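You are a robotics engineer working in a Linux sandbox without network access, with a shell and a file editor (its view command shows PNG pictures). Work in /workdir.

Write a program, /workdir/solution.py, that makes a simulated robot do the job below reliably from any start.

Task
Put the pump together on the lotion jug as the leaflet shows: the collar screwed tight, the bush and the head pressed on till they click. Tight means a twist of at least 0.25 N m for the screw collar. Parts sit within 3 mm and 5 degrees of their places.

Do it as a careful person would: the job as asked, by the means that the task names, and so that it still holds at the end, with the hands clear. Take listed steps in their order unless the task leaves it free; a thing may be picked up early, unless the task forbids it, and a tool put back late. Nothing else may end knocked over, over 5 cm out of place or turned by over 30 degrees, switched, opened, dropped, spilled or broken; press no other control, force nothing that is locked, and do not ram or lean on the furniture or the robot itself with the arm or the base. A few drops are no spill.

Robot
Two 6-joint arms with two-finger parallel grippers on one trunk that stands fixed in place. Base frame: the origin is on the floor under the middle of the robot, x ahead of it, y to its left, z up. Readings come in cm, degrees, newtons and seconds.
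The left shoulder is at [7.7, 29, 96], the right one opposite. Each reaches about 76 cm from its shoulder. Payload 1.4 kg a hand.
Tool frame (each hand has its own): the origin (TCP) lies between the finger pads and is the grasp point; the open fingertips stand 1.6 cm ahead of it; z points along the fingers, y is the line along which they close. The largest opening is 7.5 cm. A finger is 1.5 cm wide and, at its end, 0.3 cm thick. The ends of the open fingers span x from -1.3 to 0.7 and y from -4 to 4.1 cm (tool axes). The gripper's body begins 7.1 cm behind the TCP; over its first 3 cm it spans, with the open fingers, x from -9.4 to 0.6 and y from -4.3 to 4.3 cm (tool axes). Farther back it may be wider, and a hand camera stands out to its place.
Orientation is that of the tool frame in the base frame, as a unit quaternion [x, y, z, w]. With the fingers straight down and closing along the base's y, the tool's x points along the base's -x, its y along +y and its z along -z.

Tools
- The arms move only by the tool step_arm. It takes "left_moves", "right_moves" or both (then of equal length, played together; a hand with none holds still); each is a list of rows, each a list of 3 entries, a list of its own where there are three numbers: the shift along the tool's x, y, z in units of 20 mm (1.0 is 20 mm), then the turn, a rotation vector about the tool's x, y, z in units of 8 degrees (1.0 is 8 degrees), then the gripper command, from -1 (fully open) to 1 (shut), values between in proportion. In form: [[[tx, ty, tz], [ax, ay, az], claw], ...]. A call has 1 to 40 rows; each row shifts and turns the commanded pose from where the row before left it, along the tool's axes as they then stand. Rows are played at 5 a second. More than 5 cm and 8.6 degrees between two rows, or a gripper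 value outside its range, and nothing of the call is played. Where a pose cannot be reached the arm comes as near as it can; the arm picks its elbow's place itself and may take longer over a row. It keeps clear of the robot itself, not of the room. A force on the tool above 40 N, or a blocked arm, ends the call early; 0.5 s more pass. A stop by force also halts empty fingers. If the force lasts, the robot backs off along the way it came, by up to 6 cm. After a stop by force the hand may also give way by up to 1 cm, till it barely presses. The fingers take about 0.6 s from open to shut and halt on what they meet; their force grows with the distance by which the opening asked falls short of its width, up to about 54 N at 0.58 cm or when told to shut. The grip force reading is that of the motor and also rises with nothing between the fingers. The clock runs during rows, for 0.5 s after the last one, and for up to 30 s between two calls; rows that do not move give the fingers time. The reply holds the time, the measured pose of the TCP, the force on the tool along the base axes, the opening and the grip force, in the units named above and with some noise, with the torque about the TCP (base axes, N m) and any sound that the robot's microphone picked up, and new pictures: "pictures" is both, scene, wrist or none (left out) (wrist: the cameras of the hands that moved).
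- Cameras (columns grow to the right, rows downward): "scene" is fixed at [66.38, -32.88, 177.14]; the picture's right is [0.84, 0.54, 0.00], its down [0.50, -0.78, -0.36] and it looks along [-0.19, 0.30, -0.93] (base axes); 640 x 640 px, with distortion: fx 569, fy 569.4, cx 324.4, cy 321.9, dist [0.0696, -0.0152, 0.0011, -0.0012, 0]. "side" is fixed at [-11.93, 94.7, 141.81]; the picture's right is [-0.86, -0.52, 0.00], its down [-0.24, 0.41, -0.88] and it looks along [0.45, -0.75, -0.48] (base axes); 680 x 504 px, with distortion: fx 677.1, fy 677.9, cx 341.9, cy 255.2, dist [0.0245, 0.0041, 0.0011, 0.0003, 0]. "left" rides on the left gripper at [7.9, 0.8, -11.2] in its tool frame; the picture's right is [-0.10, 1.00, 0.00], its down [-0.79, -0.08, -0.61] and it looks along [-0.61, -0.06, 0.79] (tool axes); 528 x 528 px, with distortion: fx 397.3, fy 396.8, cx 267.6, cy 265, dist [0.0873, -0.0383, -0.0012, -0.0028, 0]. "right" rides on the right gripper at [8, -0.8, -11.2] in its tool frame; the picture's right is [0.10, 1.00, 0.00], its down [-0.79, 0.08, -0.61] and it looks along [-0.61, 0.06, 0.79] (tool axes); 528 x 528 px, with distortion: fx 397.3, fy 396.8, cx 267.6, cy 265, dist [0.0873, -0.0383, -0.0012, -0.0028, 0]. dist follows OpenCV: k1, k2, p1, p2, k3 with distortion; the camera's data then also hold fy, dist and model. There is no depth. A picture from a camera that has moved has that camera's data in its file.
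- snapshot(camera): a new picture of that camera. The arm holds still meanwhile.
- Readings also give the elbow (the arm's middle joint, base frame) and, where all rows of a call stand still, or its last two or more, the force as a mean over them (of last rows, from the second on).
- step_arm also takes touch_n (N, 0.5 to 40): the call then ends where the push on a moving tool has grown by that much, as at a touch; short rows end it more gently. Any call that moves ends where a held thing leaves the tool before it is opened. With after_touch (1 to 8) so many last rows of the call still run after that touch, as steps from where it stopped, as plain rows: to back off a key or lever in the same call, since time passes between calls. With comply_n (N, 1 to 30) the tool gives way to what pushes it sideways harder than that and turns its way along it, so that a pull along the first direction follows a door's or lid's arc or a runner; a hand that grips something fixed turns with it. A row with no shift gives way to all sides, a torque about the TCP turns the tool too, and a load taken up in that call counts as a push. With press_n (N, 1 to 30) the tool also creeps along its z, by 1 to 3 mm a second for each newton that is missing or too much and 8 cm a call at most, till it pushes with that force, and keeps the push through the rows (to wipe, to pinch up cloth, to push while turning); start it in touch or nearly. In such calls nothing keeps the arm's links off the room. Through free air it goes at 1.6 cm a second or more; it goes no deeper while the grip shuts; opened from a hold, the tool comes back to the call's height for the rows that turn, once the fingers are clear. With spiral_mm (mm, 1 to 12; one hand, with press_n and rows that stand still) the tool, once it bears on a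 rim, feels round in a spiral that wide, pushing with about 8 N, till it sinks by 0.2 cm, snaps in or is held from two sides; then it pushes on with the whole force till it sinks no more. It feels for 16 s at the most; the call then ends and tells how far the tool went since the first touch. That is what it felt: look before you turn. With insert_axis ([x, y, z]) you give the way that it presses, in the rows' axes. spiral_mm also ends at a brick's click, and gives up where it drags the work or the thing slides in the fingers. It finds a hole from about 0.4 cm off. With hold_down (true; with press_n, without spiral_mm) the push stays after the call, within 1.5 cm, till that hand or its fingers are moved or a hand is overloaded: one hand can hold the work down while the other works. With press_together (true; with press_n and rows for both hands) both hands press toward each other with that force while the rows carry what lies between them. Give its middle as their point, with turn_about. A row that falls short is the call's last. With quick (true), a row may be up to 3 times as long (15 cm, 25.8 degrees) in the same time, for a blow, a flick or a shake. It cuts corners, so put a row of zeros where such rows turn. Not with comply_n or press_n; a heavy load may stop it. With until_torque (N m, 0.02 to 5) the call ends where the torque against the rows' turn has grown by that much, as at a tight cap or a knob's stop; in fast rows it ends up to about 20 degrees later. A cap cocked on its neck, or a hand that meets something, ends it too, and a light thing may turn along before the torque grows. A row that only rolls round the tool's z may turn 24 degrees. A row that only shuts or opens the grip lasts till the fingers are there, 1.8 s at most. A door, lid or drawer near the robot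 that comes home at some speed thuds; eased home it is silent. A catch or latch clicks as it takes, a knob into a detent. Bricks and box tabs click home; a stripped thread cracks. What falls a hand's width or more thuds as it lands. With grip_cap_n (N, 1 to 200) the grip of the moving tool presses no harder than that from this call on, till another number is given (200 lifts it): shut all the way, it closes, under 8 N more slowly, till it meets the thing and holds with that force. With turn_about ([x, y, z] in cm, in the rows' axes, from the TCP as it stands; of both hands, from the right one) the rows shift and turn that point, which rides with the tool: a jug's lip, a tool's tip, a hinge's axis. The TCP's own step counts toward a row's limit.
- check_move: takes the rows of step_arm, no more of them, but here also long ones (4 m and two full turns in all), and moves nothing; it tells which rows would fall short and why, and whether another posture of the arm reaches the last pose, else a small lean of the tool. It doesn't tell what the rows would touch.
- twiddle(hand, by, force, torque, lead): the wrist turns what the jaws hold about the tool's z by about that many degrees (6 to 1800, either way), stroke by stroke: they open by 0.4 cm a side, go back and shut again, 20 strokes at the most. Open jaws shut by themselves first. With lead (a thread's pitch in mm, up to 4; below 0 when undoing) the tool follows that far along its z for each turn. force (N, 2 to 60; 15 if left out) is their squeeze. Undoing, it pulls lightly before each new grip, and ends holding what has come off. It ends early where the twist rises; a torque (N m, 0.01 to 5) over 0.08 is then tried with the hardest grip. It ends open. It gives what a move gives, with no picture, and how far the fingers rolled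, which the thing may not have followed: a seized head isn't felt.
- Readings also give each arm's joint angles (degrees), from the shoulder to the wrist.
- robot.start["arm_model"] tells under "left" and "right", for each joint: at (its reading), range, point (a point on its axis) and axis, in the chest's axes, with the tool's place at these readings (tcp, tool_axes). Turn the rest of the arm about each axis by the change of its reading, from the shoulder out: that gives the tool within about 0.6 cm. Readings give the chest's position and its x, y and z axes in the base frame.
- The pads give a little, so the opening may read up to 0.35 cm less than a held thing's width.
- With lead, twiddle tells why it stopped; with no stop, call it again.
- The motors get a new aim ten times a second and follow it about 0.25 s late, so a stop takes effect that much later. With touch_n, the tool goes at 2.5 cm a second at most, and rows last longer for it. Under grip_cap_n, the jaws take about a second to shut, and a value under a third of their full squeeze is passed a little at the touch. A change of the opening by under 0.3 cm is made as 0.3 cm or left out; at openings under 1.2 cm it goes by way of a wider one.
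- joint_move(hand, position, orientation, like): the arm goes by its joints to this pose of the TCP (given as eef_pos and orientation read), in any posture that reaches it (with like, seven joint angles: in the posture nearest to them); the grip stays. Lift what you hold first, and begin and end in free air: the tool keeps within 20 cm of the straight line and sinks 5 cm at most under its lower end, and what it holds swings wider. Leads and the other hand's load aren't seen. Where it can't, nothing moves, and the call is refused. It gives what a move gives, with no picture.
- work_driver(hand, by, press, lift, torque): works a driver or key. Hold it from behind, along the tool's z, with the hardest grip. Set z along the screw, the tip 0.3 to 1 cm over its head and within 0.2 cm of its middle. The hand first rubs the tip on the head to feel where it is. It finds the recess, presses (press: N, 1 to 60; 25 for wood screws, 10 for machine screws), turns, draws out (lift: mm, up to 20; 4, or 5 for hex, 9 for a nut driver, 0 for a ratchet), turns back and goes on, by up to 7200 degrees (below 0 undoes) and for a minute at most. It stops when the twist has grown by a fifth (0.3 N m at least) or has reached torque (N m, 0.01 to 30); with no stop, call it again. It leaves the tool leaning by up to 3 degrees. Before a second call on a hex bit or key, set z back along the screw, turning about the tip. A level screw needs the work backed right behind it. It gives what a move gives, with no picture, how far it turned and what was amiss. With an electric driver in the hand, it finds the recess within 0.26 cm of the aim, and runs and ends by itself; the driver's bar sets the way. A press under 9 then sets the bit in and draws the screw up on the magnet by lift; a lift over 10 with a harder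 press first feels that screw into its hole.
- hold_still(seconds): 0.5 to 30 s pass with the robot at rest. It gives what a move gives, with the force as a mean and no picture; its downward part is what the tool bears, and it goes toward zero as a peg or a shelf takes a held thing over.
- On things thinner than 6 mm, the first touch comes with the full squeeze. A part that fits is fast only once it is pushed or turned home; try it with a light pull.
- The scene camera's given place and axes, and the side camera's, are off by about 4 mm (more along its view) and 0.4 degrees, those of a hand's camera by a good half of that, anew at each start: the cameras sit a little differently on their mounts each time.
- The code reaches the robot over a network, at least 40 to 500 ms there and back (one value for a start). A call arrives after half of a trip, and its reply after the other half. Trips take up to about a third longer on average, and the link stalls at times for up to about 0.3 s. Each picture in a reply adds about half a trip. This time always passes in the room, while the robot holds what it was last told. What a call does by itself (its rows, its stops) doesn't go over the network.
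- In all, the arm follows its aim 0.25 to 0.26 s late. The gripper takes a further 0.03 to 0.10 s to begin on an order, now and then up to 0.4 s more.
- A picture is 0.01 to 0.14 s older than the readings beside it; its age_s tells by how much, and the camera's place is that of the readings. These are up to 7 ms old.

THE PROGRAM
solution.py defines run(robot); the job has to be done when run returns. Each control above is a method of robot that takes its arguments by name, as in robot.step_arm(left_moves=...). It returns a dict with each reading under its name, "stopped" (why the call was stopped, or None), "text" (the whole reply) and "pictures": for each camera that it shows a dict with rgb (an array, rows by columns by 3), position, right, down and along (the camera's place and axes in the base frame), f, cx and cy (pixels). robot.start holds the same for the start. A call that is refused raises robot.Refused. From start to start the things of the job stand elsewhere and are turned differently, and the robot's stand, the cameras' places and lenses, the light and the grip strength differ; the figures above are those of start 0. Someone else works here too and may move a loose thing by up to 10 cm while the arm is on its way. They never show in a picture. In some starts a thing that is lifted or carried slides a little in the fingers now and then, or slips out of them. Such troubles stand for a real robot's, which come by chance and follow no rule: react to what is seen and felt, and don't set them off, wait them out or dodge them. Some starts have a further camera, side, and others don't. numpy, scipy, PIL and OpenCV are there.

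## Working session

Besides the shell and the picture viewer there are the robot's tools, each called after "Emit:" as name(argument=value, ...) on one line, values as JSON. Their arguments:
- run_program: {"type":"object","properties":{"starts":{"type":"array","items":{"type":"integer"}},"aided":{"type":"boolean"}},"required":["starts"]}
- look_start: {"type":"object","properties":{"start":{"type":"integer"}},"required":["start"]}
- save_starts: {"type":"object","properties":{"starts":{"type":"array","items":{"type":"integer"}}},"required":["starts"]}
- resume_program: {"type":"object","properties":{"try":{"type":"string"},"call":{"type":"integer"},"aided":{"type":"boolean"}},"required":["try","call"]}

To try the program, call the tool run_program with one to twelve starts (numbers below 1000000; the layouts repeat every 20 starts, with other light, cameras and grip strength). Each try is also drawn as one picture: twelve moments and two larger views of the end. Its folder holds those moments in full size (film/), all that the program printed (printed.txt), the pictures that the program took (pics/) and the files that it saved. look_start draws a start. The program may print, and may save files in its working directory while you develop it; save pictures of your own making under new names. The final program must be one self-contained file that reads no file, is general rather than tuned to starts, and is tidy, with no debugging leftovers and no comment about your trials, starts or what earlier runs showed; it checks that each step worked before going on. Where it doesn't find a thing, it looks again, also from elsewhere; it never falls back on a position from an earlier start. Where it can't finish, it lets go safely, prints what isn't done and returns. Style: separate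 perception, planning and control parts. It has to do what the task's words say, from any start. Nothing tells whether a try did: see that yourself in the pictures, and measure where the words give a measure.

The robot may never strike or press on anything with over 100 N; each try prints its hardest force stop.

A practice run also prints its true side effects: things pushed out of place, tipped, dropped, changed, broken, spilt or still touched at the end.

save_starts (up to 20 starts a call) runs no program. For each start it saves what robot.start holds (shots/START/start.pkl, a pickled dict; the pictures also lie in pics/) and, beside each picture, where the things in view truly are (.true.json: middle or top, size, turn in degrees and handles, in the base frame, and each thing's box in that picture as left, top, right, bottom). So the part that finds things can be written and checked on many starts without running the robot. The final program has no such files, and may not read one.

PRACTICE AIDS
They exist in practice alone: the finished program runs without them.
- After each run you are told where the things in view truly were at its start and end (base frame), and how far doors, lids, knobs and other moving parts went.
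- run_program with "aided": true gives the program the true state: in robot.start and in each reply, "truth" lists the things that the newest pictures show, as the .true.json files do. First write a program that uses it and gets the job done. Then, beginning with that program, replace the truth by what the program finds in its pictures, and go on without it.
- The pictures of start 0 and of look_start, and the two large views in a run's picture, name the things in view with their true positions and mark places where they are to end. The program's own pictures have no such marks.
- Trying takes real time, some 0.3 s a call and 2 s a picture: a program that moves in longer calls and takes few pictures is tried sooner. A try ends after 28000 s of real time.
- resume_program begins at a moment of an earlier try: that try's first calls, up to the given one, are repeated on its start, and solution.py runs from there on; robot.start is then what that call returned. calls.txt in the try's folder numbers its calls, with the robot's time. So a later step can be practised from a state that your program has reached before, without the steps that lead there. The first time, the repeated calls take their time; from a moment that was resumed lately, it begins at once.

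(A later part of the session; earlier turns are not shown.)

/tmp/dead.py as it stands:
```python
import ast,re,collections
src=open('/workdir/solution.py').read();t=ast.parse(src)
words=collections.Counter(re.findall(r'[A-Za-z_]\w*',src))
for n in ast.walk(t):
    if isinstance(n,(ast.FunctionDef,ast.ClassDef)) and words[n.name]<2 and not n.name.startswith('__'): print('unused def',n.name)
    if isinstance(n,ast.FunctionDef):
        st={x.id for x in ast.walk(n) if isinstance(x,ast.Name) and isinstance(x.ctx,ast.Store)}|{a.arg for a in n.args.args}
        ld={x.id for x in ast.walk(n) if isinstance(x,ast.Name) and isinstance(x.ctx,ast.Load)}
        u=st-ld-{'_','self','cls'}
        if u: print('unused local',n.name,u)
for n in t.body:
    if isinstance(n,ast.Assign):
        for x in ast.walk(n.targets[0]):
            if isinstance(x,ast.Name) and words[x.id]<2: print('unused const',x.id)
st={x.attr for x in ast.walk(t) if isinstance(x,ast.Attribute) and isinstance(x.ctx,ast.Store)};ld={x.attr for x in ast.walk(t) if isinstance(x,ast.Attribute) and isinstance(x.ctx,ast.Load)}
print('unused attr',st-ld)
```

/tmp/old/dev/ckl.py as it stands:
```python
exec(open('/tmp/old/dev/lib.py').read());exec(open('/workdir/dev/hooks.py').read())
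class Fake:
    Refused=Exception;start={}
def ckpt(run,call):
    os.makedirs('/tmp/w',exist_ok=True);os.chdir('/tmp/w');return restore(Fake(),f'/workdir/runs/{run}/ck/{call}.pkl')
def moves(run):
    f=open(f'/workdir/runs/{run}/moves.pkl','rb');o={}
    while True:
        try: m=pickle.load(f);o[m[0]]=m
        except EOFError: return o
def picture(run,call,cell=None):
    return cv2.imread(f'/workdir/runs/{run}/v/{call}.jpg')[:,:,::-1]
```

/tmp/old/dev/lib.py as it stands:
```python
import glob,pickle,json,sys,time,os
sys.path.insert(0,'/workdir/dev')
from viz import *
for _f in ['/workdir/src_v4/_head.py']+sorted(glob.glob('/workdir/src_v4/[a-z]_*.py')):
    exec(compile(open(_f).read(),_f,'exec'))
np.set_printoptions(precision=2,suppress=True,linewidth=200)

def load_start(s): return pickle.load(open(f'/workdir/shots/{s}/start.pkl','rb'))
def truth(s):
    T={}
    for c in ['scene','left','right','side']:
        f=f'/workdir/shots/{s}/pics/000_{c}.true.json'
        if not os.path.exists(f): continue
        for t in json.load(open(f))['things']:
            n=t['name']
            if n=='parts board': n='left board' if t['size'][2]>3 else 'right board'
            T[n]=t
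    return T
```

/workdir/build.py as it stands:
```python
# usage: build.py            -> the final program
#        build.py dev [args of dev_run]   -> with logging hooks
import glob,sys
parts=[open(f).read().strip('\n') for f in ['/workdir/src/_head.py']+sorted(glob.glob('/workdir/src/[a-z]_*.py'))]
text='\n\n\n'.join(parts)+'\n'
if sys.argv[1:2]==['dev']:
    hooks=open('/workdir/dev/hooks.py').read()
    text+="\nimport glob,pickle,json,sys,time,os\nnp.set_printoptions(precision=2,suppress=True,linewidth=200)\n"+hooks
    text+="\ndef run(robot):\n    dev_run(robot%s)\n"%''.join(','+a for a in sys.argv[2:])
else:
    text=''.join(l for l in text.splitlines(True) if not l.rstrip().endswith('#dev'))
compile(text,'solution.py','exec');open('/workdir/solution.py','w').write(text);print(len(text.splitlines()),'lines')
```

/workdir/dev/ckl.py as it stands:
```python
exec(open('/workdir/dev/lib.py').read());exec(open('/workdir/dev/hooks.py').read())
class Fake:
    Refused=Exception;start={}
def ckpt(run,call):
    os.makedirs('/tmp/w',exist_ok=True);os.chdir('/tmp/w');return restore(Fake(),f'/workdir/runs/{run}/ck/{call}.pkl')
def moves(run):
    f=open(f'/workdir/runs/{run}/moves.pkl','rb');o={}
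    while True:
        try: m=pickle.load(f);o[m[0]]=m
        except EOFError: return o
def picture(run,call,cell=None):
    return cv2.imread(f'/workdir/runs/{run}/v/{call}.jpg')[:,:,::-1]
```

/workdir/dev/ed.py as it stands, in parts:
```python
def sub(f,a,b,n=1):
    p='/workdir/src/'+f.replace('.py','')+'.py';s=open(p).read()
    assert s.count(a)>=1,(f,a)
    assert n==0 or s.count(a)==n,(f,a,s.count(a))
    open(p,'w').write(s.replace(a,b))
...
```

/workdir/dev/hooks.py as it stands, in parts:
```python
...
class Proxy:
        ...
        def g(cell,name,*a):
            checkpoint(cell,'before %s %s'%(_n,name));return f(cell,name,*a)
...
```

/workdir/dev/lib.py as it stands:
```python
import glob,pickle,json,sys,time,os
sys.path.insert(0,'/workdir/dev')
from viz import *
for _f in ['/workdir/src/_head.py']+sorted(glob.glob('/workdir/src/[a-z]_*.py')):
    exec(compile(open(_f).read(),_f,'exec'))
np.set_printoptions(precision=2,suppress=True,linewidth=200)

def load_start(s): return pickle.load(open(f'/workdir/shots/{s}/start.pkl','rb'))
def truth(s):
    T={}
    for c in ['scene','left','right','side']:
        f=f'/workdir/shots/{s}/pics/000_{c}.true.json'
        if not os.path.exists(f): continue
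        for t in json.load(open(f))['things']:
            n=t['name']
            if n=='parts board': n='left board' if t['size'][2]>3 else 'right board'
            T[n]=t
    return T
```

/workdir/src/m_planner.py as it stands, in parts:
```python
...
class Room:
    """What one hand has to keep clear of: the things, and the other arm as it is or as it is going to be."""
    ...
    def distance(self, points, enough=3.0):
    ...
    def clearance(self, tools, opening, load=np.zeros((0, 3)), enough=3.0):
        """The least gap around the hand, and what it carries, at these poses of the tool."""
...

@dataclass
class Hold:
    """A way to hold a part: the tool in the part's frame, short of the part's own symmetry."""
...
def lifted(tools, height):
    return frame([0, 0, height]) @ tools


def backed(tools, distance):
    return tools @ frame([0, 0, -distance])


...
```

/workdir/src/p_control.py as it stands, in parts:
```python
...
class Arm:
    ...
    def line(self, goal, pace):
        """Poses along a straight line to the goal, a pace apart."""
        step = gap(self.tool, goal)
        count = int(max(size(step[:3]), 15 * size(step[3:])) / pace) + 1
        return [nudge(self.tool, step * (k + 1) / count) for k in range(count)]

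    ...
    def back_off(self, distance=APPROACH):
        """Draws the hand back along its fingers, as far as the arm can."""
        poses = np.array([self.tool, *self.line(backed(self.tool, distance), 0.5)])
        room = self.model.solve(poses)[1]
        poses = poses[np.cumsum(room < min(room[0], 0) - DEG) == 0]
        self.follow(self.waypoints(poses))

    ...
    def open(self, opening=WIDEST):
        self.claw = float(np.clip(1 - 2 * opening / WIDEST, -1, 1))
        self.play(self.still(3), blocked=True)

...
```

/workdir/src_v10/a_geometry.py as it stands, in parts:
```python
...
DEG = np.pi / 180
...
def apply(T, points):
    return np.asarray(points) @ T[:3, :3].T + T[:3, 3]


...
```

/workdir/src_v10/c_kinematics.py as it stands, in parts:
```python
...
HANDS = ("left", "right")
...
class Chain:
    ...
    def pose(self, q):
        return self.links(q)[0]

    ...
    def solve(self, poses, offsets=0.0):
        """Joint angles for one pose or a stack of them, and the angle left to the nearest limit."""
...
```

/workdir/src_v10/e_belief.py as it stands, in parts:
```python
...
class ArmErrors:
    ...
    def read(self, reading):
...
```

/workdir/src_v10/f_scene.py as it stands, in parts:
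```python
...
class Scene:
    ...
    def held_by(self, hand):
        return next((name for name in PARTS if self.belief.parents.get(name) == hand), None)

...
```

```bash
cd /workdir && cp -r src src_v11 && python - <<'E'
exec(open('/workdir/dev/ed.py').read())
sub('m_planner.py','''@dataclass
class Hold:''','''def plan_retreat(scene, hand, distance):
    """Where to draw a hand back to: along its fingers, and higher if the palm or the camera would meet something."""
    room, tool = Room(scene, hand), scene.pose(hand)

    def least_gap(goal):
        shifts = np.linspace(np.zeros(3), goal[:3, 3] - tool[:3, 3], 8)
        return min(room.distance(apply(tool, room.body) + shift, 1.2) for shift in shifts)

    wanted = least_gap(tool) - 0.2
    goals = [lifted(backed(tool, distance), rise) for rise in (0, 2, 4)]
    return max(goals, key=lambda goal: min(least_gap(goal), wanted))


@dataclass
class Hold:''')
sub('p_control.py','''        """Draws the hand back along its fingers, as far as the arm can."""
        poses = np.array([self.tool, *self.line(backed(self.tool, distance), 0.5)])
''','''        """Draws the hand back, as far as the arm can."""
        poses = np.array([self.tool, *self.line(plan_retreat(self.scene, self.hand, distance), 0.5)])
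''')
E
diff -r src src_v11; cat > /tmp/c530b.py <<'E'
exec(open('/workdir/dev/ckl.py').read())
cell=ckpt('053_start530',77);sc=cell.scene;arm=sc.arms['left']
room=Room(sc,'left')
for k in range(6):
    t=sc.pose('left');c=min(room.clearance(t,w) for w in (0,sc.openings['left']))
    print(k,t[:3,3].round(1),np.degrees(arm.q).round(0),'clear %.2f'%c,'body %.2f'%room.distance(apply(t,room.body)))
    if c>=1.5: break
    t0=time.time();g=plan_retreat(sc,'left',3.0);print('   goal',g[:3,3].round(1),time.time()-t0)
    q,r=arm.solve(np.array([t,g]));arm.q=q[1]-q[0]+arm.q
E
OMP_NUM_THREADS=1 python /tmp/c530b.py 2>&1 | tail -20; grep -n "class ArmModel" -A45 src/*.py | head -80
```

```text
diff -r src/m_planner.py src_v11/m_planner.py
129,141d128
< def plan_retreat(scene, hand, distance):
<     """Where to draw a hand back to: along its fingers, and higher if the palm or the camera would meet something."""
<     room, tool = Room(scene, hand), scene.pose(hand)
< 
<     def least_gap(goal):
<         shifts = np.linspace(np.zeros(3), goal[:3, 3] - tool[:3, 3], 8)
<         return min(room.distance(apply(tool, room.body) + shift, 1.2) for shift in shifts)
< 
<     wanted = least_gap(tool) - 0.2
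<     goals = [lifted(backed(tool, distance), rise) for rise in (0, 2, 4)]
<     return max(goals, key=lambda goal: min(least_gap(goal), wanted))
< 
< 
diff -r src/p_control.py src_v11/p_control.py
117,118c117,118
<         """Draws the hand back, as far as the arm can."""
<         poses = np.array([self.tool, *self.line(plan_retreat(self.scene, self.hand, distance), 0.5)])
---
>         """Draws the hand back along its fingers, as far as the arm can."""
>         poses = np.array([self.tool, *self.line(backed(self.tool, distance), 0.5)])
0 [37.8 -2.8 87.8] [ 25.  44. 124. -77.  17.   1.] clear 0.19 body 0.49
   goal [38.3  0.2 87.9] 0.009908199310302734
1 [37.7 -2.8 87.9] [ 21.  43. 125. -78.  13.   1.] clear 0.25 body 0.55
   goal [38.2  0.2 87.9] 0.010641813278198242
2 [37.7 -2.8 87.9] [ 17.  42. 127. -79.   9.   1.] clear 0.31 body 0.61
   goal [38.2  0.2 87.9] 0.012593984603881836
3 [37.6 -2.8 87.9] [ 12.  42. 129. -80.   4.   0.] clear 0.37 body 0.67
   goal [38.1  0.2 87.9] 0.014456510543823242
4 [37.6 -2.8 88. ] [  8.  41. 131. -81.  -0.   0.] clear 0.43 body 0.73
   goal [38.   0.2 88. ] 0.010469675064086914
5 [37.5 -2.8 88. ] [  4.  40. 133. -82.  -4.  -0.] clear 0.49 body 0.79
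   goal [38.   0.1 88. ] 0.010184526443481445
```

```bash
cd /workdir && cat > /tmp/c530b.py <<'E'
exec(open('/workdir/dev/ckl.py').read())
cell=ckpt('053_start530',77);sc=cell.scene;arm=sc.arms['left']
room=Room(sc,'left');real=sc.pose;cur=[real('left')]
sc.pose=lambda n:cur[0] if n=='left' else real(n)
for k in range(7):
    t=sc.pose('left');c=min(room.clearance(t,w) for w in (0,sc.openings['left']))
    q,r=arm.solve(t)
    print(k,t[:3,3].round(1),np.degrees(q).round(0),'room %.0f'%(r/DEG),'clear %.2f'%c,'body %.2f'%room.distance(apply(t,room.body)))
    if c>=1.5: break
    cur[0]=plan_retreat(sc,'left',3.0)
E
OMP_NUM_THREADS=1 python /tmp/c530b.py 2>&1 | tail -20
cat > /tmp/rise.py <<'E'
exec(open('/workdir/dev/ckl.py').read())
# how often would a retreat rise, over all checkpoints
n=0
for f in sorted(glob.glob('/workdir/runs/05[23]*/ck/*.pkl')):
    run,c=f.split('/')[3],int(os.path.basename(f)[:-4]);cell=ckpt(run,c);sc=cell.scene
    for h in HANDS:
        if sc.held_by(h): continue
        t=sc.pose(h);room=Room(sc,h)
        if min(room.clearance(t,w) for w in (0,sc.openings[h]))<1.5:
            n+=1;g=plan_retreat(sc,h,3.0);rise=g[2,3]-backed(t,3.0)[2,3]
            print(run,c,pickle.load(open(f,'rb'))['tag'],h,'rise',round(rise,1),'body %.2f'%room.distance(apply(t,room.body)))
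print(n)
E
OMP_NUM_THREADS=1 python /tmp/rise.py 2>&1 | tail -40
```

```text
0 [37.8 -2.8 87.8] [ 25.  44. 124. -77.  17.   1.] room 11 clear 0.19 body 0.49
1 [38.3  0.2 87.9] [ 21.  43. 126. -78.  13.   1.] room 10 clear 0.25 body 0.55
2 [38.8  3.1 87.9] [ 17.  42. 127. -78.   8.   0.] room 6 clear 0.09 body 0.39
3 [39.2  6.1 87.9] [ 12.  41. 128. -75.   4.  -2.] room 2 clear -0.05 body 0.25
4 [39.7  9.  87.9] [   7.   60.   82.  122.    3. -173.] room -55 clear 0.68 body 0.98
5 [40.2 12.  87.9] [   3.   62.   81.  126.    8. -177.] room -59 clear 1.47 body 1.77
6 [40.7 15.  88. ] [  -2.   63.   79.  128.   12. -177.] room -59 clear 1.03 body 1.33
053_start521 221 before take bush right rise 0.0 body 3.00
053_start521 250 before press_home bush right rise 0.0 body 3.00
053_start521 301 before screw_tight collar right rise 0.0 body 3.00
053_start521 412 before take blue ball right rise 0.0 body 3.00
053_start524 346 before take blue ball left rise 0.0 body 3.00
053_start525 339 before screw_tight collar right rise 0.0 body 3.00
053_start525 442 before take blue ball left rise 0.0 body 3.00
053_start525 63 before take barrel left rise 0.0 body 3.00
053_start527 100 before take barrel right rise 0.0 body 2.60
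053_start527 114 before take barrel right rise 0.0 body 2.61
053_start527 285 before press_home bush right rise 0.0 body 3.00
053_start527 343 before screw_tight collar right rise 0.0 body 3.00
053_start527 451 before take blue ball right rise 0.0 body 3.00
053_start528 249 before press_home bush right rise 0.0 body 3.00
053_start528 308 before screw_tight collar right rise 0.0 body 3.00
053_start528 421 before take blue ball right rise 0.0 body 3.00
053_start530 229 before press_home bush right rise 0.0 body 3.00
053_start530 277 before screw_tight collar right rise 0.0 body 3.00
053_start530 380 before take blue ball right rise 0.0 body 3.00
053_start530 77 before take steel ball left rise 0.0 body 0.49
053_start536 256 before press_home bush right rise 0.0 body 3.00
053_start536 309 before screw_tight collar right rise 0.0 body 3.00
053_start536 418 before take blue ball right rise 0.0 body 3.00
053_start539 264 before screw_tight collar right rise 0.0 body 3.00
053_start539 372 before take blue ball right rise 0.0 body 3.00
053_start552 139 before search spring right rise 0.0 body 1.64
053_start552 219 before take bush left rise 0.0 body 3.00
053_start552 257 before press_home bush right rise 0.0 body 3.00
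053_start552 306 before screw_tight collar right rise 0.0 body 3.00
053_start552 405 before take blue ball right rise 0.0 body 3.00
053_start552 77 before take steel ball left rise 0.0 body 1.68
053_start558 168 before take bush right rise 0.0 body 3.00
053_start558 205 before press_home bush right rise 0.0 body 3.00
053_start558 257 before screw_tight collar right rise 0.0 body 3.00
053_start558 362 before take blue ball right rise 0.0 body 3.00
053_start578 176 before take bush right rise 0.0 body 3.00
053_start578 221 before press_home bush right rise 0.0 body 3.00
053_start578 270 before screw_tight collar right rise 0.0 body 3.00
053_start578 372 before take blue ball right rise 0.0 body 3.00
81
```

```bash
cd /workdir && python - <<'E'
exec(open('/workdir/dev/ed.py').read())
sub('m_planner.py','''        shifts = np.linspace(np.zeros(3), goal[:3, 3] - tool[:3, 3], 8)
        return min(room.distance(apply(tool, room.body) + shift, 1.2) for shift in shifts)

    wanted = least_gap(tool) - 0.2
    goals = [lifted(backed(tool, distance), rise) for rise in (0, 2, 4)]
    return max(goals, key=lambda goal: min(least_gap(goal), wanted))
''','''        shifts = np.outer(np.linspace(0.5, 1, 5), goal[:3, 3] - tool[:3, 3])
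        return min(room.distance(apply(tool, room.body) + shift, 1.0) for shift in shifts)

    return max((lifted(backed(tool, distance), rise) for rise in (0, 2, 4)), key=least_gap)
''')
E
OMP_NUM_THREADS=1 python /tmp/c530b.py 2>&1 | tail -20;OMP_NUM_THREADS=1 python /tmp/rise.py 2>&1 | grep -v "rise 0.0"
```

```text
0 [37.8 -2.8 87.8] [ 25.  44. 124. -77.  17.   1.] room 11 clear 0.19 body 0.49
1 [38.3  0.2 87.9] [ 21.  43. 126. -78.  13.   1.] room 10 clear 0.25 body 0.55
2 [38.8  3.1 91.9] [ 17.  34. 128. -70.   8.   0.] room 6 clear 1.90 body 2.20
81
```

```bash
cd /workdir && python build.py && python /tmp/dead.py && awk 'length>120' solution.py | wc -l && grep -n "#dev\|log(\|open(\"\|open('\|pickle\|/workdir\|truth" solution.py | head; grep -n "^import\|^from" solution.py; grep -n "print(" solution.py; cp -r src src_v12; cp solution.py solution_final_v12.py; sed -n 1,30p solution.py
```

```text
2920 lines
unused def run
unused local edges {'spacing'}
unused attr set()
0
1252:        red, green, blue = cv2.split(np.log(soft / self.scene.whites[self.source].astype(np.float32) + 0.06))
10:from contextlib import suppress
11:from dataclasses import dataclass
12:from functools import cache, cached_property
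13:from itertools import product
15:import cv2
16:import numpy as np
17:from scipy.spatial import ConvexHull
18:from scipy.spatial.transform import Rotation
2891:            print(f"{name}: {setback}")
2918:        print(f"Giving up: {trouble}.")
2920:    print("Not fitted: " + ", ".join(left_to_do) if left_to_do else "The pump is together.")
"""Puts the pump together on the lotion jug, in the order that the leaflet shows.

Geometry    models of the parts, the furniture and the arms
Perception  fits those models to pictures; one filter holds all poses, and the errors of arms and cameras
Planning    chooses grasps, places to regrasp, viewpoints and routes
Control     turns joint paths into rows, and works the grippers
The job     takes each part to its seat, checks it there, and takes a failed step up afresh
"""

from contextlib import suppress
from dataclasses import dataclass
from functools import cache, cached_property
from itertools import product

import cv2
import numpy as np
from scipy.spatial import ConvexHull
from scipy.spatial.transform import Rotation


# ======================================================================================
# Geometry: frames and solids (lengths in cm, angles in radians unless named otherwise)
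# ======================================================================================

UP = np.array([0.0, 0.0, 1.0])
DEG = np.pi / 180


def unit(v):
    v = np.asarray(v, float)
```

Emit:
run_program(starts=[600,601,602,603,604,605,606,607,608,609,610,611])

```text
start 600: the program ran to its end; ended at 1051 s after 499 calls; force stops 0; side effects: none; picture: runs/054_start600/film.png
truly, at the start (base frame, cm): neck gasket middle [40.5, 14.1, 75.7], turned -87.0 degrees; pump barrel middle [53.3, 12.4, 76.5], turned 94.0 degrees; steel ball middle [49.6, 34.1, 75.5], turned -85.0 degrees; pump spring middle [34.6, 32.7, 77.0], turned -92.0 degrees; pump piston middle [44.9, 29.1, 78.3], turned 63.0 degrees; blue ball middle [36.7, -37.3, 75.4], turned -35.0 degrees; lock clip middle [62.8, -36.6, 75.0], turned 19.0 degrees; guide bush middle [47.0, -24.0, 75.7], turned 98.0 degrees; screw collar middle [53.6, -18.5, 75.9], turned 55.0 degrees; pump head middle [43.3, -40.1, 76.2], turned -123.0 degrees; parts board middle [45.4, -29.6, 75.0], turned -83.0 degrees; parts board middle [47.0, 21.5, 76.1], turned -87.0 degrees
truly, at the end (base frame, cm): neck gasket middle [47.4, -3.0, 86.7], turned -52.0 degrees; pump barrel middle [47.4, -3.0, 82.1], turned 73.0 degrees; steel ball middle [47.4, -3.0, 81.2], turned -91.0 degrees; pump spring middle [47.4, -3.0, 83.4], turned 170.0 degrees; pump piston middle [47.5, -3.0, 89.1], turned 16.0 degrees; blue ball middle [47.4, -3.0, 91.8], turned 18.0 degrees; lock clip middle [48.2, -3.0, 90.2], turned -96.0 degrees; guide bush middle [47.4, -3.0, 88.3], turned 111.0 degrees; screw collar middle [47.5, -3.0, 86.3], turned -118.0 degrees; pump head middle [45.6, -2.9, 92.6], turned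 -93.0 degrees; parts board middle [45.4, -29.6, 75.0], turned -83.0 degrees; parts board middle [47.0, 21.5, 76.1], turned -87.0 degrees
collar: the collar is not where it was
The pump is together.

start 601: the program ran to its end; ended at 1030 s after 485 calls; force stops 0; side effects: none; picture: runs/054_start601/film.png
truly, at the start (base frame, cm): neck gasket middle [45.5, 12.4, 75.7], turned -81.0 degrees; pump barrel middle [38.0, 27.2, 76.5], turned 72.0 degrees; steel ball middle [51.3, 31.7, 75.5], turned -58.0 degrees; pump spring middle [58.5, 29.9, 77.0], turned 47.0 degrees; pump piston middle [51.4, 8.1, 78.3], turned 15.0 degrees; blue ball middle [56.3, -46.8, 75.4], turned -99.0 degrees; lock clip middle [55.4, -37.9, 75.8], turned 166.0 degrees; guide bush middle [56.7, -30.4, 75.7], turned 63.0 degrees; screw collar middle [62.0, -24.9, 75.8], turned -103.0 degrees; pump head middle [45.5, -39.9, 76.2], turned 84.0 degrees; lotion jug middle [52.5, -8.0, 80.9], turned -90.0 degrees; jug holder middle [52.5, -8.0, 75.5], turned -90.0 degrees; parts board middle [51.3, 20.4, 76.1], turned -81.0 degrees; parts board middle [57.1, -37.4, 75.0], turned -104.0 degrees
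truly, at the end (base frame, cm): neck gasket middle [52.5, -7.9, 86.7], turned -31.0 degrees; pump barrel middle [52.5, -7.9, 82.1], turned 42.0 degrees; steel ball middle [52.5, -7.9, 81.2], turned -46.0 degrees; pump spring middle [52.5, -7.9, 83.4], turned 2.0 degrees; pump piston middle [52.5, -7.9, 89.1], turned -3.0 degrees; blue ball middle [52.6, -8.0, 91.8], turned -54.0 degrees; lock clip middle [53.2, -7.9, 90.2], turned -91.0 degrees; guide bush middle [52.5, -7.9, 88.3], turned 87.0 degrees; screw collar middle [52.4, -7.9, 86.3], turned 58.0 degrees; pump head middle [50.7, -7.9, 92.6], turned -90.0 degrees; parts board middle [57.1, -37.4, 75.0], turned -104.0 degrees; parts board middle [51.3, 20.4, 76.1], turned -81.0 degrees
The pump is together.

start 602: the program ran to its end; ended at 1090 s after 508 calls; force stops 0; side effects: none; picture: runs/054_start602/film.png
truly, at the start (base frame, cm): neck gasket middle [28.4, 20.2, 75.7], turned -94.0 degrees; pump barrel middle [49.9, 37.2, 76.4], turned 31.0 degrees; steel ball middle [31.0, 30.6, 75.5], turned -147.0 degrees; pump spring middle [48.3, 28.8, 77.0], turned 16.0 degrees; pump piston middle [37.7, 27.1, 78.3], turned -4.0 degrees; blue ball middle [32.9, -26.8, 75.4], turned 0.0 degrees; lock clip middle [35.5, -32.3, 75.8], turned 159.0 degrees; guide bush middle [36.9, -11.2, 75.6], turned 178.0 degrees; screw collar middle [29.3, -18.8, 75.9], turned 73.0 degrees; pump head middle [44.2, -31.2, 76.2], turned 54.0 degrees; lotion jug middle [37.5, 2.0, 80.9], turned -90.0 degrees; jug holder middle [37.5, 2.0, 75.5], turned -90.0 degrees; parts board middle [35.9, 26.6, 76.1], turned -94.0 degrees; parts board middle [37.4, -26.0, 75.0], turned -97.0 degrees
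truly, at the end (base frame, cm): neck gasket middle [37.5, 2.1, 86.7], turned -43.0 degrees; pump barrel middle [37.5, 2.0, 82.1], turned -20.0 degrees; steel ball middle [37.5, 2.0, 81.2], turned -151.0 degrees; pump spring middle [37.6, 2.1, 83.4], turned -25.0 degrees; pump piston middle [37.6, 2.0, 89.1], turned -50.0 degrees; blue ball middle [37.6, 2.0, 91.8], turned 39.0 degrees; lock clip middle [38.3, 1.9, 90.2], turned -96.0 degrees; guide bush middle [37.5, 2.0, 88.3], turned 171.0 degrees; screw collar middle [37.5, 2.0, 86.3], turned -48.0 degrees; pump head middle [35.7, 2.1, 92.6], turned -93.0 degrees; parts board middle [35.9, 26.6, 76.1], turned -94.0 degrees; parts board middle [37.4, -26.0, 75.0], turned -97.0 degrees
The pump is together.

start 603: the program ran to its end; ended at 1096 s after 481 calls; force stops 0; side effects: none; picture: runs/054_start603/film.png
truly, at the start (base frame, cm): neck gasket middle [38.2, 20.5, 75.7], turned -91.0 degrees; pump barrel middle [69.6, 33.1, 75.7], turned 173.0 degrees; steel ball middle [57.3, 38.2, 75.5], turned -23.0 degrees; pump spring middle [34.1, 31.2, 77.0], turned -96.0 degrees; pump piston middle [49.0, 37.7, 78.3], turned 34.0 degrees; blue ball middle [53.8, -35.6, 75.4], turned -73.0 degrees; lock clip middle [39.3, -39.7, 75.8], turned -52.0 degrees; guide bush middle [52.7, -18.2, 74.9], turned 100.0 degrees; screw collar middle [43.0, -26.7, 75.9], turned 25.0 degrees; pump head middle [50.1, -43.1, 76.2], turned -46.0 degrees; lotion jug middle [47.5, -3.0, 80.9], turned -90.0 degrees; parts board middle [45.3, 27.3, 76.1], turned -91.0 degrees; parts board middle [46.2, -34.3, 75.0], turned -88.0 degrees; jug holder middle [47.5, -3.0, 75.5], turned -90.0 degrees
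truly, at the end (base frame, cm): neck gasket middle [47.5, -3.0, 86.7], turned -39.0 degrees; pump barrel middle [47.5, -3.0, 82.1], turned 97.0 degrees; steel ball middle [47.5, -3.0, 81.2], turned -89.0 degrees; pump spring middle [47.5, -3.1, 83.4], turned -105.0 degrees; pump piston middle [47.6, -3.0, 89.1], turned -15.0 degrees; blue ball middle [47.6, -3.0, 91.8], turned -38.0 degrees; lock clip middle [48.3, -3.1, 90.2], turned -95.0 degrees; guide bush middle [47.5, -3.0, 88.3], turned 111.0 degrees; screw collar middle [47.5, -3.0, 86.3], turned -131.0 degrees; pump head middle [45.7, -3.0, 92.6], turned -93.0 degrees; parts board middle [46.2, -34.3, 75.0], turned -88.0 degrees; parts board middle [45.3, 27.3, 76.1], turned -91.0 degrees
spring: the spring does not lie as it seemed to
The pump is together.

start 604: the program ran to its end; ended at 1066 s after 464 calls; force stops 0; side effects: none; picture: runs/054_start604/film.png
truly, at the start (base frame, cm): neck gasket middle [39.4, 22.2, 75.7], turned -101.0 degrees; pump barrel middle [60.7, 30.1, 76.4], turned -57.0 degrees; steel ball middle [34.6, 25.7, 75.5], turned 74.0 degrees; pump spring middle [40.6, 27.6, 77.0], turned -95.0 degrees; pump piston middle [46.0, 25.6, 78.3], turned 149.0 degrees; blue ball middle [39.8, -36.9, 75.4], turned -20.0 degrees; lock clip middle [48.3, -31.2, 75.8], turned -72.0 degrees; guide bush middle [54.6, -18.5, 75.7], turned 126.0 degrees; screw collar middle [61.5, -17.9, 75.6], turned 179.0 degrees; pump head middle [58.1, -34.6, 76.2], turned 42.0 degrees; lotion jug middle [47.5, 2.0, 80.9], turned -90.0 degrees; parts board middle [47.5, 27.8, 76.1], turned -101.0 degrees; jug holder middle [47.5, 2.0, 75.5], turned -90.0 degrees;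 parts board middle [48.7, -31.1, 75.0], turned -87.0 degrees
truly, at the end (base frame, cm): neck gasket middle [47.5, 2.0, 86.7], turned -15.0 degrees; pump barrel middle [47.5, 2.0, 82.1], turned -6.0 degrees; steel ball middle [47.5, 2.0, 81.2], turned 50.0 degrees; pump spring middle [47.5, 2.0, 83.4], turned -110.0 degrees; pump piston middle [47.5, 2.0, 89.1], turned 126.0 degrees; blue ball middle [47.5, 2.0, 91.8], turned 18.0 degrees; lock clip middle [48.3, 1.9, 90.2], turned -94.0 degrees; guide bush middle [47.5, 2.0, 88.3], turned 151.0 degrees; screw collar middle [47.5, 2.0, 86.3], turned 9.0 degrees; pump head middle [45.7, 2.0, 92.6], turned -91.0 degrees; parts board middle [48.7, -31.1, 75.0], turned -87.0 degrees; parts board middle [47.5, 27.8, 76.1], turned -101.0 degrees
clip: stopped in row 7 (right hand): the held thing left the tool; the commanded pose is now the measured one
The pump is together.

start 605: the program ran to its end; ended at 1092 s after 510 calls; force stops 0; side effects: none; picture: runs/054_start605/film.png
truly, at the start (base frame, cm): neck gasket middle [34.0, 29.9, 75.7], turned -96.0 degrees; pump barrel middle [57.2, 43.8, 75.8], turned 76.0 degrees; steel ball middle [37.2, 40.6, 75.5], turned 71.0 degrees; pump spring middle [50.5, 19.8, 75.2], turned 173.0 degrees; pump piston middle [39.6, 33.7, 78.3], turned -108.0 degrees; blue ball middle [37.9, -17.2, 75.4], turned -177.0 degrees; lock clip middle [45.3, -21.7, 75.8], turned 95.0 degrees; guide bush middle [28.6, -20.5, 75.5], turned 81.0 degrees; screw collar middle [55.5, -34.2, 75.7], turned 176.0 degrees; pump head middle [55.6, -22.5, 75.4], turned -87.0 degrees; lotion jug middle [42.5, 7.0, 80.9], turned -90.0 degrees; parts board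 middle [41.7, 36.1, 76.1], turned -96.0 degrees; jug holder middle [42.5, 7.0, 75.5], turned -90.0 degrees; parts board middle [43.0, -22.2, 75.0], turned -92.0 degrees
truly, at the end (base frame, cm): neck gasket middle [42.5, 7.0, 86.7], turned 131.0 degrees; pump barrel middle [42.5, 7.0, 82.1], turned -29.0 degrees; steel ball middle [42.5, 7.0, 81.2], turned 58.0 degrees; pump spring middle [42.5, 6.9, 83.4], turned 42.0 degrees; pump piston middle [42.5, 7.0, 89.1], turned -143.0 degrees; blue ball middle [42.5, 7.0, 91.8], turned -159.0 degrees; lock clip middle [43.2, 7.0, 90.2], turned -91.0 degrees; guide bush middle [42.5, 7.0, 88.3], turned -18.0 degrees; screw collar middle [42.5, 7.0, 86.3], turned 39.0 degrees; pump head middle [40.7, 7.1, 92.6], turned -93.0 degrees; parts board middle [41.7, 36.1, 76.1], turned -96.0 degrees; parts board middle [43.0, -22.2, 75.0], turned -92.0 degrees
spring: stopped in row 9 (left hand): the held thing left the tool; the commanded pose is now the measured one
collar: the collar does not lie as it seemed to
The pump is together.

start 606: the program ran to its end; ended at 1104 s after 436 calls; force stops 0; side effects: none; picture: runs/054_start606/film.png
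truly, at the start (base frame, cm): neck gasket middle [36.0, 24.0, 75.7], turned -97.0 degrees; pump barrel middle [44.1, 28.6, 76.5], turned 105.0 degrees; steel ball middle [54.5, 27.8, 75.5], turned 71.0 degrees; pump spring middle [36.0, 29.4, 77.0], turned -79.0 degrees; pump piston middle [52.3, 18.9, 78.3], turned -106.0 degrees; blue ball middle [37.2, -40.5, 75.4], turned -159.0 degrees; lock clip middle [46.2, -31.6, 75.8], turned 147.0 degrees; guide bush middle [40.6, -20.0, 75.3], turned 119.0 degrees; screw collar middle [50.0, -19.8, 75.8], turned -69.0 degrees; pump head middle [54.7, -28.1, 76.2], turned -88.0 degrees; lotion jug middle [42.5, -3.0, 80.9], turned -90.0 degrees; jug holder middle [42.5, -3.0, 75.5], turned -90.0 degrees; parts board middle [48.3, -33.3, 75.0], turned -86.0 degrees; parts board middle [43.8, 30.1, 76.1], turned -97.0 degrees
truly, at the end (base frame, cm): neck gasket middle [42.6, -3.0, 86.7], turned -45.0 degrees; pump barrel middle [42.5, -3.0, 82.1], turned 22.0 degrees; steel ball middle [42.5, -3.0, 81.2], turned -98.0 degrees; pump spring middle [42.5, -3.0, 83.4], turned -118.0 degrees; pump piston middle [42.6, -3.0, 89.1], turned -141.0 degrees; blue ball middle [42.6, -2.9, 91.8], turned -95.0 degrees; lock clip middle [43.3, -3.0, 90.2], turned -93.0 degrees; guide bush middle [42.5, -3.0, 88.3], turned 84.0 degrees; screw collar middle [42.5, -3.0, 86.3], turned 49.0 degrees; pump head middle [40.7, -2.9, 92.6], turned -93.0 degrees; parts board middle [43.8, 30.1, 76.1], turned -97.0 degrees; parts board middle [48.3, -33.3, 75.0], turned -86.0 degrees
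bush: the bush does not lie as it seemed to
The pump is together.

start 607: the program ran to its end; ended at 954 s after 459 calls; force stops 0; side effects: none; picture: runs/054_start607/film.png
truly, at the start (base frame, cm): neck gasket middle [38.1, 21.9, 75.7], turned -94.0 degrees; pump barrel middle [57.8, 16.9, 76.4], turned -80.0 degrees; steel ball middle [42.3, 18.5, 75.5], turned 163.0 degrees; pump spring middle [54.3, 25.8, 77.0], turned -1.0 degrees; pump piston middle [41.1, 34.5, 78.3], turned 139.0 degrees; blue ball middle [58.4, -30.0, 74.6], turned -58.0 degrees; lock clip middle [33.7, -40.1, 75.8], turned -40.0 degrees; guide bush middle [37.2, -19.7, 75.7], turned -23.0 degrees; screw collar middle [46.7, -18.4, 75.8], turned 28.0 degrees; pump head middle [53.9, -40.7, 76.2], turned -171.0 degrees; lotion jug middle [42.5, -3.0, 80.9], turned -90.0 degrees; parts board middle [45.5, 28.4, 76.1], turned -94.0 degrees; parts board middle [42.5, -32.0, 75.0], turned -90.0 degrees; jug holder middle [42.5, -3.0, 75.5], turned -90.0 degrees
truly, at the end (base frame, cm): neck gasket middle [42.5, -3.0, 86.7], turned -52.0 degrees; pump barrel middle [42.5, -3.0, 82.1], turned -15.0 degrees; steel ball middle [42.5, -3.0, 81.2], turned -89.0 degrees; pump spring middle [42.4, -2.9, 83.4], turned -32.0 degrees; pump piston middle [42.5, -2.9, 89.1], turned 88.0 degrees; lock clip middle [43.2, -3.0, 90.2], turned -93.0 degrees; guide bush middle [42.5, -3.0, 88.3], turned -16.0 degrees; screw collar middle [42.5, -3.0, 86.3], turned 144.0 degrees; pump head middle [40.7, -2.9, 92.6], turned -93.0 degrees; parts board middle [42.5, -32.0, 75.0], turned -90.0 degrees; parts board middle [45.5, 28.4, 76.1], turned -94.0 degrees
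The pump is together.

start 608: the program ran to its end; ended at 1082 s after 524 calls; force stops 0; side effects: none; picture: runs/054_start608/film.png
truly, at the start (base frame, cm): neck gasket middle [44.9, 20.8, 75.7], turned -86.0 degrees; pump barrel middle [76.9, 30.4, 75.7], turned 159.0 degrees; steel ball middle [62.5, 22.9, 75.5], turned -8.0 degrees; pump spring middle [49.6, 28.0, 77.0], turned -166.0 degrees; pump piston middle [40.5, 35.2, 78.3], turned 40.0 degrees; blue ball middle [41.4, -39.3, 75.4], turned -84.0 degrees; lock clip middle [50.3, -30.3, 75.8], turned -150.0 degrees; guide bush middle [40.0, -34.5, 75.7], turned -76.0 degrees; screw collar middle [40.6, -26.2, 75.8], turned -41.0 degrees; pump head middle [68.5, -35.4, 75.3], turned 114.0 degrees; parts board middle [52.2, -35.6, 75.0], turned -104.0 degrees; parts board middle [51.4, 28.2, 76.1], turned -86.0 degrees
truly, at the end (base frame, cm): neck gasket middle [52.4, -3.0, 86.7], turned -48.0 degrees; pump barrel middle [52.4, -2.9, 82.1], turned 129.0 degrees; steel ball middle [52.4, -2.9, 81.2], turned -44.0 degrees; pump spring middle [52.4, -2.9, 83.4], turned 167.0 degrees; pump piston middle [52.5, -3.0, 89.1], turned 26.0 degrees; lock clip middle [53.2, -3.0, 90.2], turned -91.0 degrees; guide bush middle [52.4, -2.9, 88.3], turned -71.0 degrees; screw collar middle [52.5, -3.0, 86.3], turned -149.0 degrees; pump head middle [50.6, -2.9, 92.7], turned -92.0 degrees; parts board middle [52.2, -35.6, 75.0], turned -104.0 degrees; parts board middle [51.4, 28.2, 76.1], turned -86.0 degrees
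The pump is together.

start 609: the program ran to its end; ended at 981 s after 487 calls; force stops 0; side effects: none; picture: runs/054_start609/film.png
truly, at the start (base frame, cm): neck gasket middle [38.5, 21.2, 75.7], turned -88.0 degrees; pump barrel middle [47.4, 25.2, 76.5], turned 97.0 degrees; steel ball middle [58.1, 14.9, 74.7], turned -51.0 degrees; pump spring middle [57.3, 22.4, 77.0], turned -113.0 degrees; pump piston middle [55.7, 32.3, 78.3], turned 180.0 degrees; blue ball middle [43.3, -38.1, 75.4], turned -124.0 degrees; lock clip middle [49.8, -32.3, 75.8], turned 170.0 degrees; guide bush middle [60.8, -20.3, 75.7], turned -108.0 degrees; screw collar middle [42.7, -23.1, 75.9], turned 149.0 degrees; pump head middle [50.1, -39.4, 76.2], turned -113.0 degrees; parts board middle [47.2, -29.0, 75.0], turned -96.0 degrees; parts board middle [45.3, 28.4, 76.1], turned -88.0 degrees
truly, at the end (base frame, cm): neck gasket middle [47.5, -3.0, 86.7], turned -43.0 degrees; pump barrel middle [47.5, -3.0, 82.1], turned 49.0 degrees; steel ball middle [47.5, -3.0, 81.2], turned -20.0 degrees; pump spring middle [47.5, -2.9, 83.4], turned -152.0 degrees; pump piston middle [47.6, -3.0, 89.1], turned 130.0 degrees; blue ball middle [47.6, -3.0, 91.8], turned -76.0 degrees; lock clip middle [48.3, -3.1, 90.2], turned -91.0 degrees; guide bush middle [47.5, -3.0, 88.3], turned -93.0 degrees; screw collar middle [47.5, -3.0, 86.3], turned -21.0 degrees; pump head middle [45.7, -2.9, 92.6], turned -92.0 degrees; parts board middle [45.3, 28.4, 76.1], turned -88.0 degrees; parts board middle [47.2, -29.0, 75.0], turned -96.0 degrees
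The pump is together.

start 610: the program ran to its end; ended at 958 s after 471 calls; force stops 0; side effects: none; picture: runs/054_start610/film.png
truly, at the start (base frame, cm): neck gasket middle [29.5, 18.5, 75.7], turned -100.0 degrees; pump barrel middle [47.0, 18.6, 76.4], turned 60.0 degrees; steel ball middle [40.5, 24.5, 75.5], turned 129.0 degrees; pump spring middle [43.6, 32.9, 77.0], turned 96.0 degrees; pump piston middle [44.6, 10.3, 78.3], turned 119.0 degrees; blue ball middle [34.5, -34.5, 75.4], turned 44.0 degrees; lock clip middle [34.1, -40.5, 75.8], turned -152.0 degrees; guide bush middle [27.1, -30.8, 75.7], turned -11.0 degrees; screw collar middle [30.8, -48.9, 75.9], turned 134.0 degrees; pump head middle [51.0, -42.9, 76.2], turned 136.0 degrees; lotion jug middle [37.5, -8.0, 80.9], turned -90.0 degrees; jug holder middle [37.5, -8.0, 75.5], turned -90.0 degrees; parts board middle [37.6, 24.2, 76.1], turned -100.0 degrees; parts board middle [38.2, -36.9, 75.0], turned -86.0 degrees
truly, at the end (base frame, cm): neck gasket middle [37.4, -8.0, 86.7], turned -65.0 degrees; pump barrel middle [37.5, -7.9, 82.1], turned -20.0 degrees; steel ball middle [37.5, -7.9, 81.2], turned 71.0 degrees; pump spring middle [37.4, -7.8, 83.4], turned 47.0 degrees; pump piston middle [37.5, -7.9, 89.1], turned 93.0 degrees; blue ball middle [37.5, -7.8, 91.8], turned 114.0 degrees; lock clip middle [38.2, -7.9, 90.2], turned -93.0 degrees; guide bush middle [37.5, -7.9, 88.3], turned -25.0 degrees; screw collar middle [37.5, -8.0, 86.3], turned 24.0 degrees; pump head middle [35.6, -7.8, 92.6], turned -93.0 degrees; parts board middle [38.2, -36.9, 75.0], turned -86.0 degrees; parts board middle [37.6, 24.2, 76.1], turned -100.0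 degrees; lotion jug middle [37.5, -8.0, 80.9], turned -93.0 degrees
spring: the spring does not lie as it seemed to
The pump is together.

start 611: the program ran to its end; ended at 1192 s after 576 calls; force stops 0; side effects: none; picture: runs/054_start611/film.png
truly, at the start (base frame, cm): neck gasket middle [47.3, 19.1, 75.7], turned -85.0 degrees; pump barrel middle [64.9, 14.9, 76.4], turned -143.0 degrees; steel ball middle [53.7, 12.7, 74.7], turned 162.0 degrees; pump spring middle [37.5, 32.3, 75.2], turned -74.0 degrees; pump piston middle [43.7, 32.2, 78.3], turned 109.0 degrees; blue ball middle [62.8, -39.5, 75.4], turned 171.0 degrees; lock clip middle [66.5, -34.4, 75.3], turned -7.0 degrees; guide bush middle [41.8, -17.9, 75.3], turned -86.0 degrees; screw collar middle [38.5, -39.6, 75.7], turned -4.0 degrees; pump head middle [53.1, -37.2, 76.2], turned 19.0 degrees; parts board middle [52.5, -32.0, 75.0], turned -90.0 degrees; parts board middle [53.7, 26.6, 76.1], turned -85.0 degrees
truly, at the end (base frame, cm): neck gasket middle [52.5, -3.0, 86.7], turned -31.0 degrees; pump barrel middle [52.5, -3.0, 82.1], turned 9.0 degrees; steel ball middle [52.5, -3.0, 81.2], turned -174.0 degrees; pump spring middle [52.4, -3.0, 83.4], turned 1.0 degrees; pump piston middle [52.5, -3.0, 89.1], turned 105.0 degrees; blue ball middle [52.5, -3.0, 91.8], turned -116.0 degrees; lock clip middle [53.3, -3.0, 90.2], turned -92.0 degrees; guide bush middle [52.5, -3.0, 88.3], turned -144.0 degrees; screw collar middle [52.5, -3.0, 86.3], turned 157.0 degrees; pump head middle [50.7, -2.9, 92.6], turned -92.0 degrees; parts board middle [52.5, -32.0, 75.0], turned -90.0 degrees; parts board middle [53.7, 26.6, 76.1], turned -85.0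 degrees
clip: the clip does not lie as it seemed to
clip: the clip does not sit right
head: stopped in row 39 (right hand): the held thing left the tool; the commanded pose is now the measured one
The pump is together.
```

```bash
cd /workdir && cat dev/atjug.py; ls runs/054_start607; tail -5 runs/054_start607/calls.txt; ls runs/054_start607/pics | tail -4; ls runs/054_start608/pics | tail -4; grep -n "def edges" -B3 -A10 solution.py | head -70
```

```text
# contact sheet of a try's hand pictures cropped round a point: python dev/atjug.py RUN x,y,z from to [half_cm]
import sys,glob,json,os,cv2,numpy as np
run=sys.argv[1];P=np.array(eval(sys.argv[2]),float);a,b=int(sys.argv[3]),int(sys.argv[4]);H=float(sys.argv[5]) if len(sys.argv)>5 else 3
out=[]
for p in sorted(glob.glob(f'/workdir/runs/{run}/pics/*.png'),key=lambda p:int(os.path.basename(p).split('_')[0])):
    n=int(os.path.basename(p).split('_')[0]);d=json.load(open(p[:-3]+'json'))
    if not a<=n<=b or 'position' not in d: continue
    v=np.array([d['right'],d['down'],d['along']])@(P-d['position'])
    if v[2]<3 or v[2]>30: continue
    u=v[:2]/v[2]*d['f']+[d['cx'],d['cy']]
    if u.min()<0 or u.max()>528: continue
    r=int(H/v[2]*d['f']);im=cv2.resize(cv2.getRectSubPix(cv2.imread(p),(2*r,2*r),tuple(map(float,u))),(160,160),interpolation=cv2.INTER_CUBIC)
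    cv2.putText(im,os.path.basename(p)[:-4],(2,12),0,.4,(0,255,255));out.append(im)
out+= [out[0]*0]*(-len(out)%8)
cv2.imwrite('/workdir/pics/v.png',np.vstack([np.hstack(out[i:i+8]) for i in range(0,len(out),8)]));print(len(out))
calls.txt
film
film.png
pics
printed.txt
solution.py
455 941.0 s snapshot
456 942.8 s step_arm
457 944.0 s step_arm
458 948.9 s step_arm
459 953.5 s step_arm
503_left.json
503_left.png
504_right.json
504_right.png
571_left.json
571_left.png
572_right.json
572_right.png
207-        ends = np.roll(self.profile, -1, 0)
208-        return self.profile, ends, unit((ends - self.profile) @ [[0, -1], [1, 0]])
209-
210:    def edges(self, spacing):
211-        """Rows of point, tangent and the two normals that meet there."""
212-        starts, ends, normals = self._sides()
213-        rows, half = [], (self.angles[1] - self.angles[0]) / 2
214-        for i, (a, b, n) in enumerate(zip(starts, ends, normals)):
215-            if a[0] > 0:
216-                span = self.angles[-1] - self.angles[0]
217-                t = self.angles[0] + span * along(0, span * a[0], spacing)
218-                rows.append([self._turned(a, t), self._turned((1, 0), t + np.pi / 2),
219-                             self._turned(normals[i - 1], t), self._turned(n, t)])
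220-            if abs(n[0]) < 0.05 or a[0] == b[0] == 0:
--
255-        height = np.interp(t, [0, end_coils, coils - end_coils, coils], np.array([-1, -0.975, 0.975, 1]) * length / 2)
256-        self.wire = np.column_stack([radius * np.cos(2 * np.pi * t), radius * np.sin(2 * np.pi * t), height])
257-
258:    def edges(self, spacing):
259-        outward = unit(self.wire * [1, 1, 0])
260-        return np.stack([self.wire, unit(np.gradient(self.wire, axis=0)), outward, -outward], 1)
261-
262-
263-class Hull:
264-    """The convex solid spanned by some points."""
265-
266-    def __init__(self, points):
267-        self.hull = ConvexHull(np.array(points, float))
268-        self.planes = np.unique(self.hull.equations.round(5), axis=0)
--
279-        enter, leave = np.where(here > 0, cut, 0).max(1), np.where(there > 0, cut, 1).min(1)
280-        return (enter < leave) & ~((here > 0) & (there > 0)).any(1)
281-
282:    def edges(self, spacing):
283-        rows, normals = [], self.hull.equations[:, :3]
284-        for i, (corners, others) in enumerate(zip(self.hull.simplices, self.hull.neighbors)):
285-            for k, j in enumerate(others):
286-                if j > i and normals[i] @ normals[j] < 0.99999:
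287-                    a, b = self.hull.points[np.delete(corners, k)]
288-                    rows += [[a + s * (b - a), unit(b - a), normals[i], normals[j]] for s in along(a, b, spacing)]
289-        return np.array(rows)
290-
291-    def skin(self, spacing):
292-        rows, random = [], np.random.default_rng(0)
--
629-        self.told_pose = frame(data["position"], Rotation.from_matrix(axes).as_matrix())
630-
631-    @cached_property
632:    def edges(self):
633-        return Relief.of_edges(self.rgb)
634-
635-    @cached_property
636-    def wires(self):
637-        return Relief.of_wires(self.rgb)
638-
639-    def project(self, points):
640-        xy = np.clip(points[..., :2] / np.maximum(points[..., 2:], 0.1), -1.1, 1.1)
641-        x, y = xy[..., 0], xy[..., 1]
642-        k1, k2, p1, p2, k3 = self.dist
```

```bash
cd /workdir && python dev/atjug.py 054_start607 42.5,-3,91.5 425 504 2.8 && cp pics/v.png pics/chk607.png && python dev/atjug.py 054_start608 52.5,-3,91.5 490 572 2.8 && cp pics/v.png pics/chk608.png && python - <<'E'
import cv2,numpy as np
a,b=[cv2.imread('/workdir/pics/chk%d.png'%n) for n in (607,608)]
cv2.imwrite('/workdir/pics/chk_both.png',np.vstack([a,np.full((8,a.shape[1],3),255,'u1'),b]))
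E
```

```text
24
16
```

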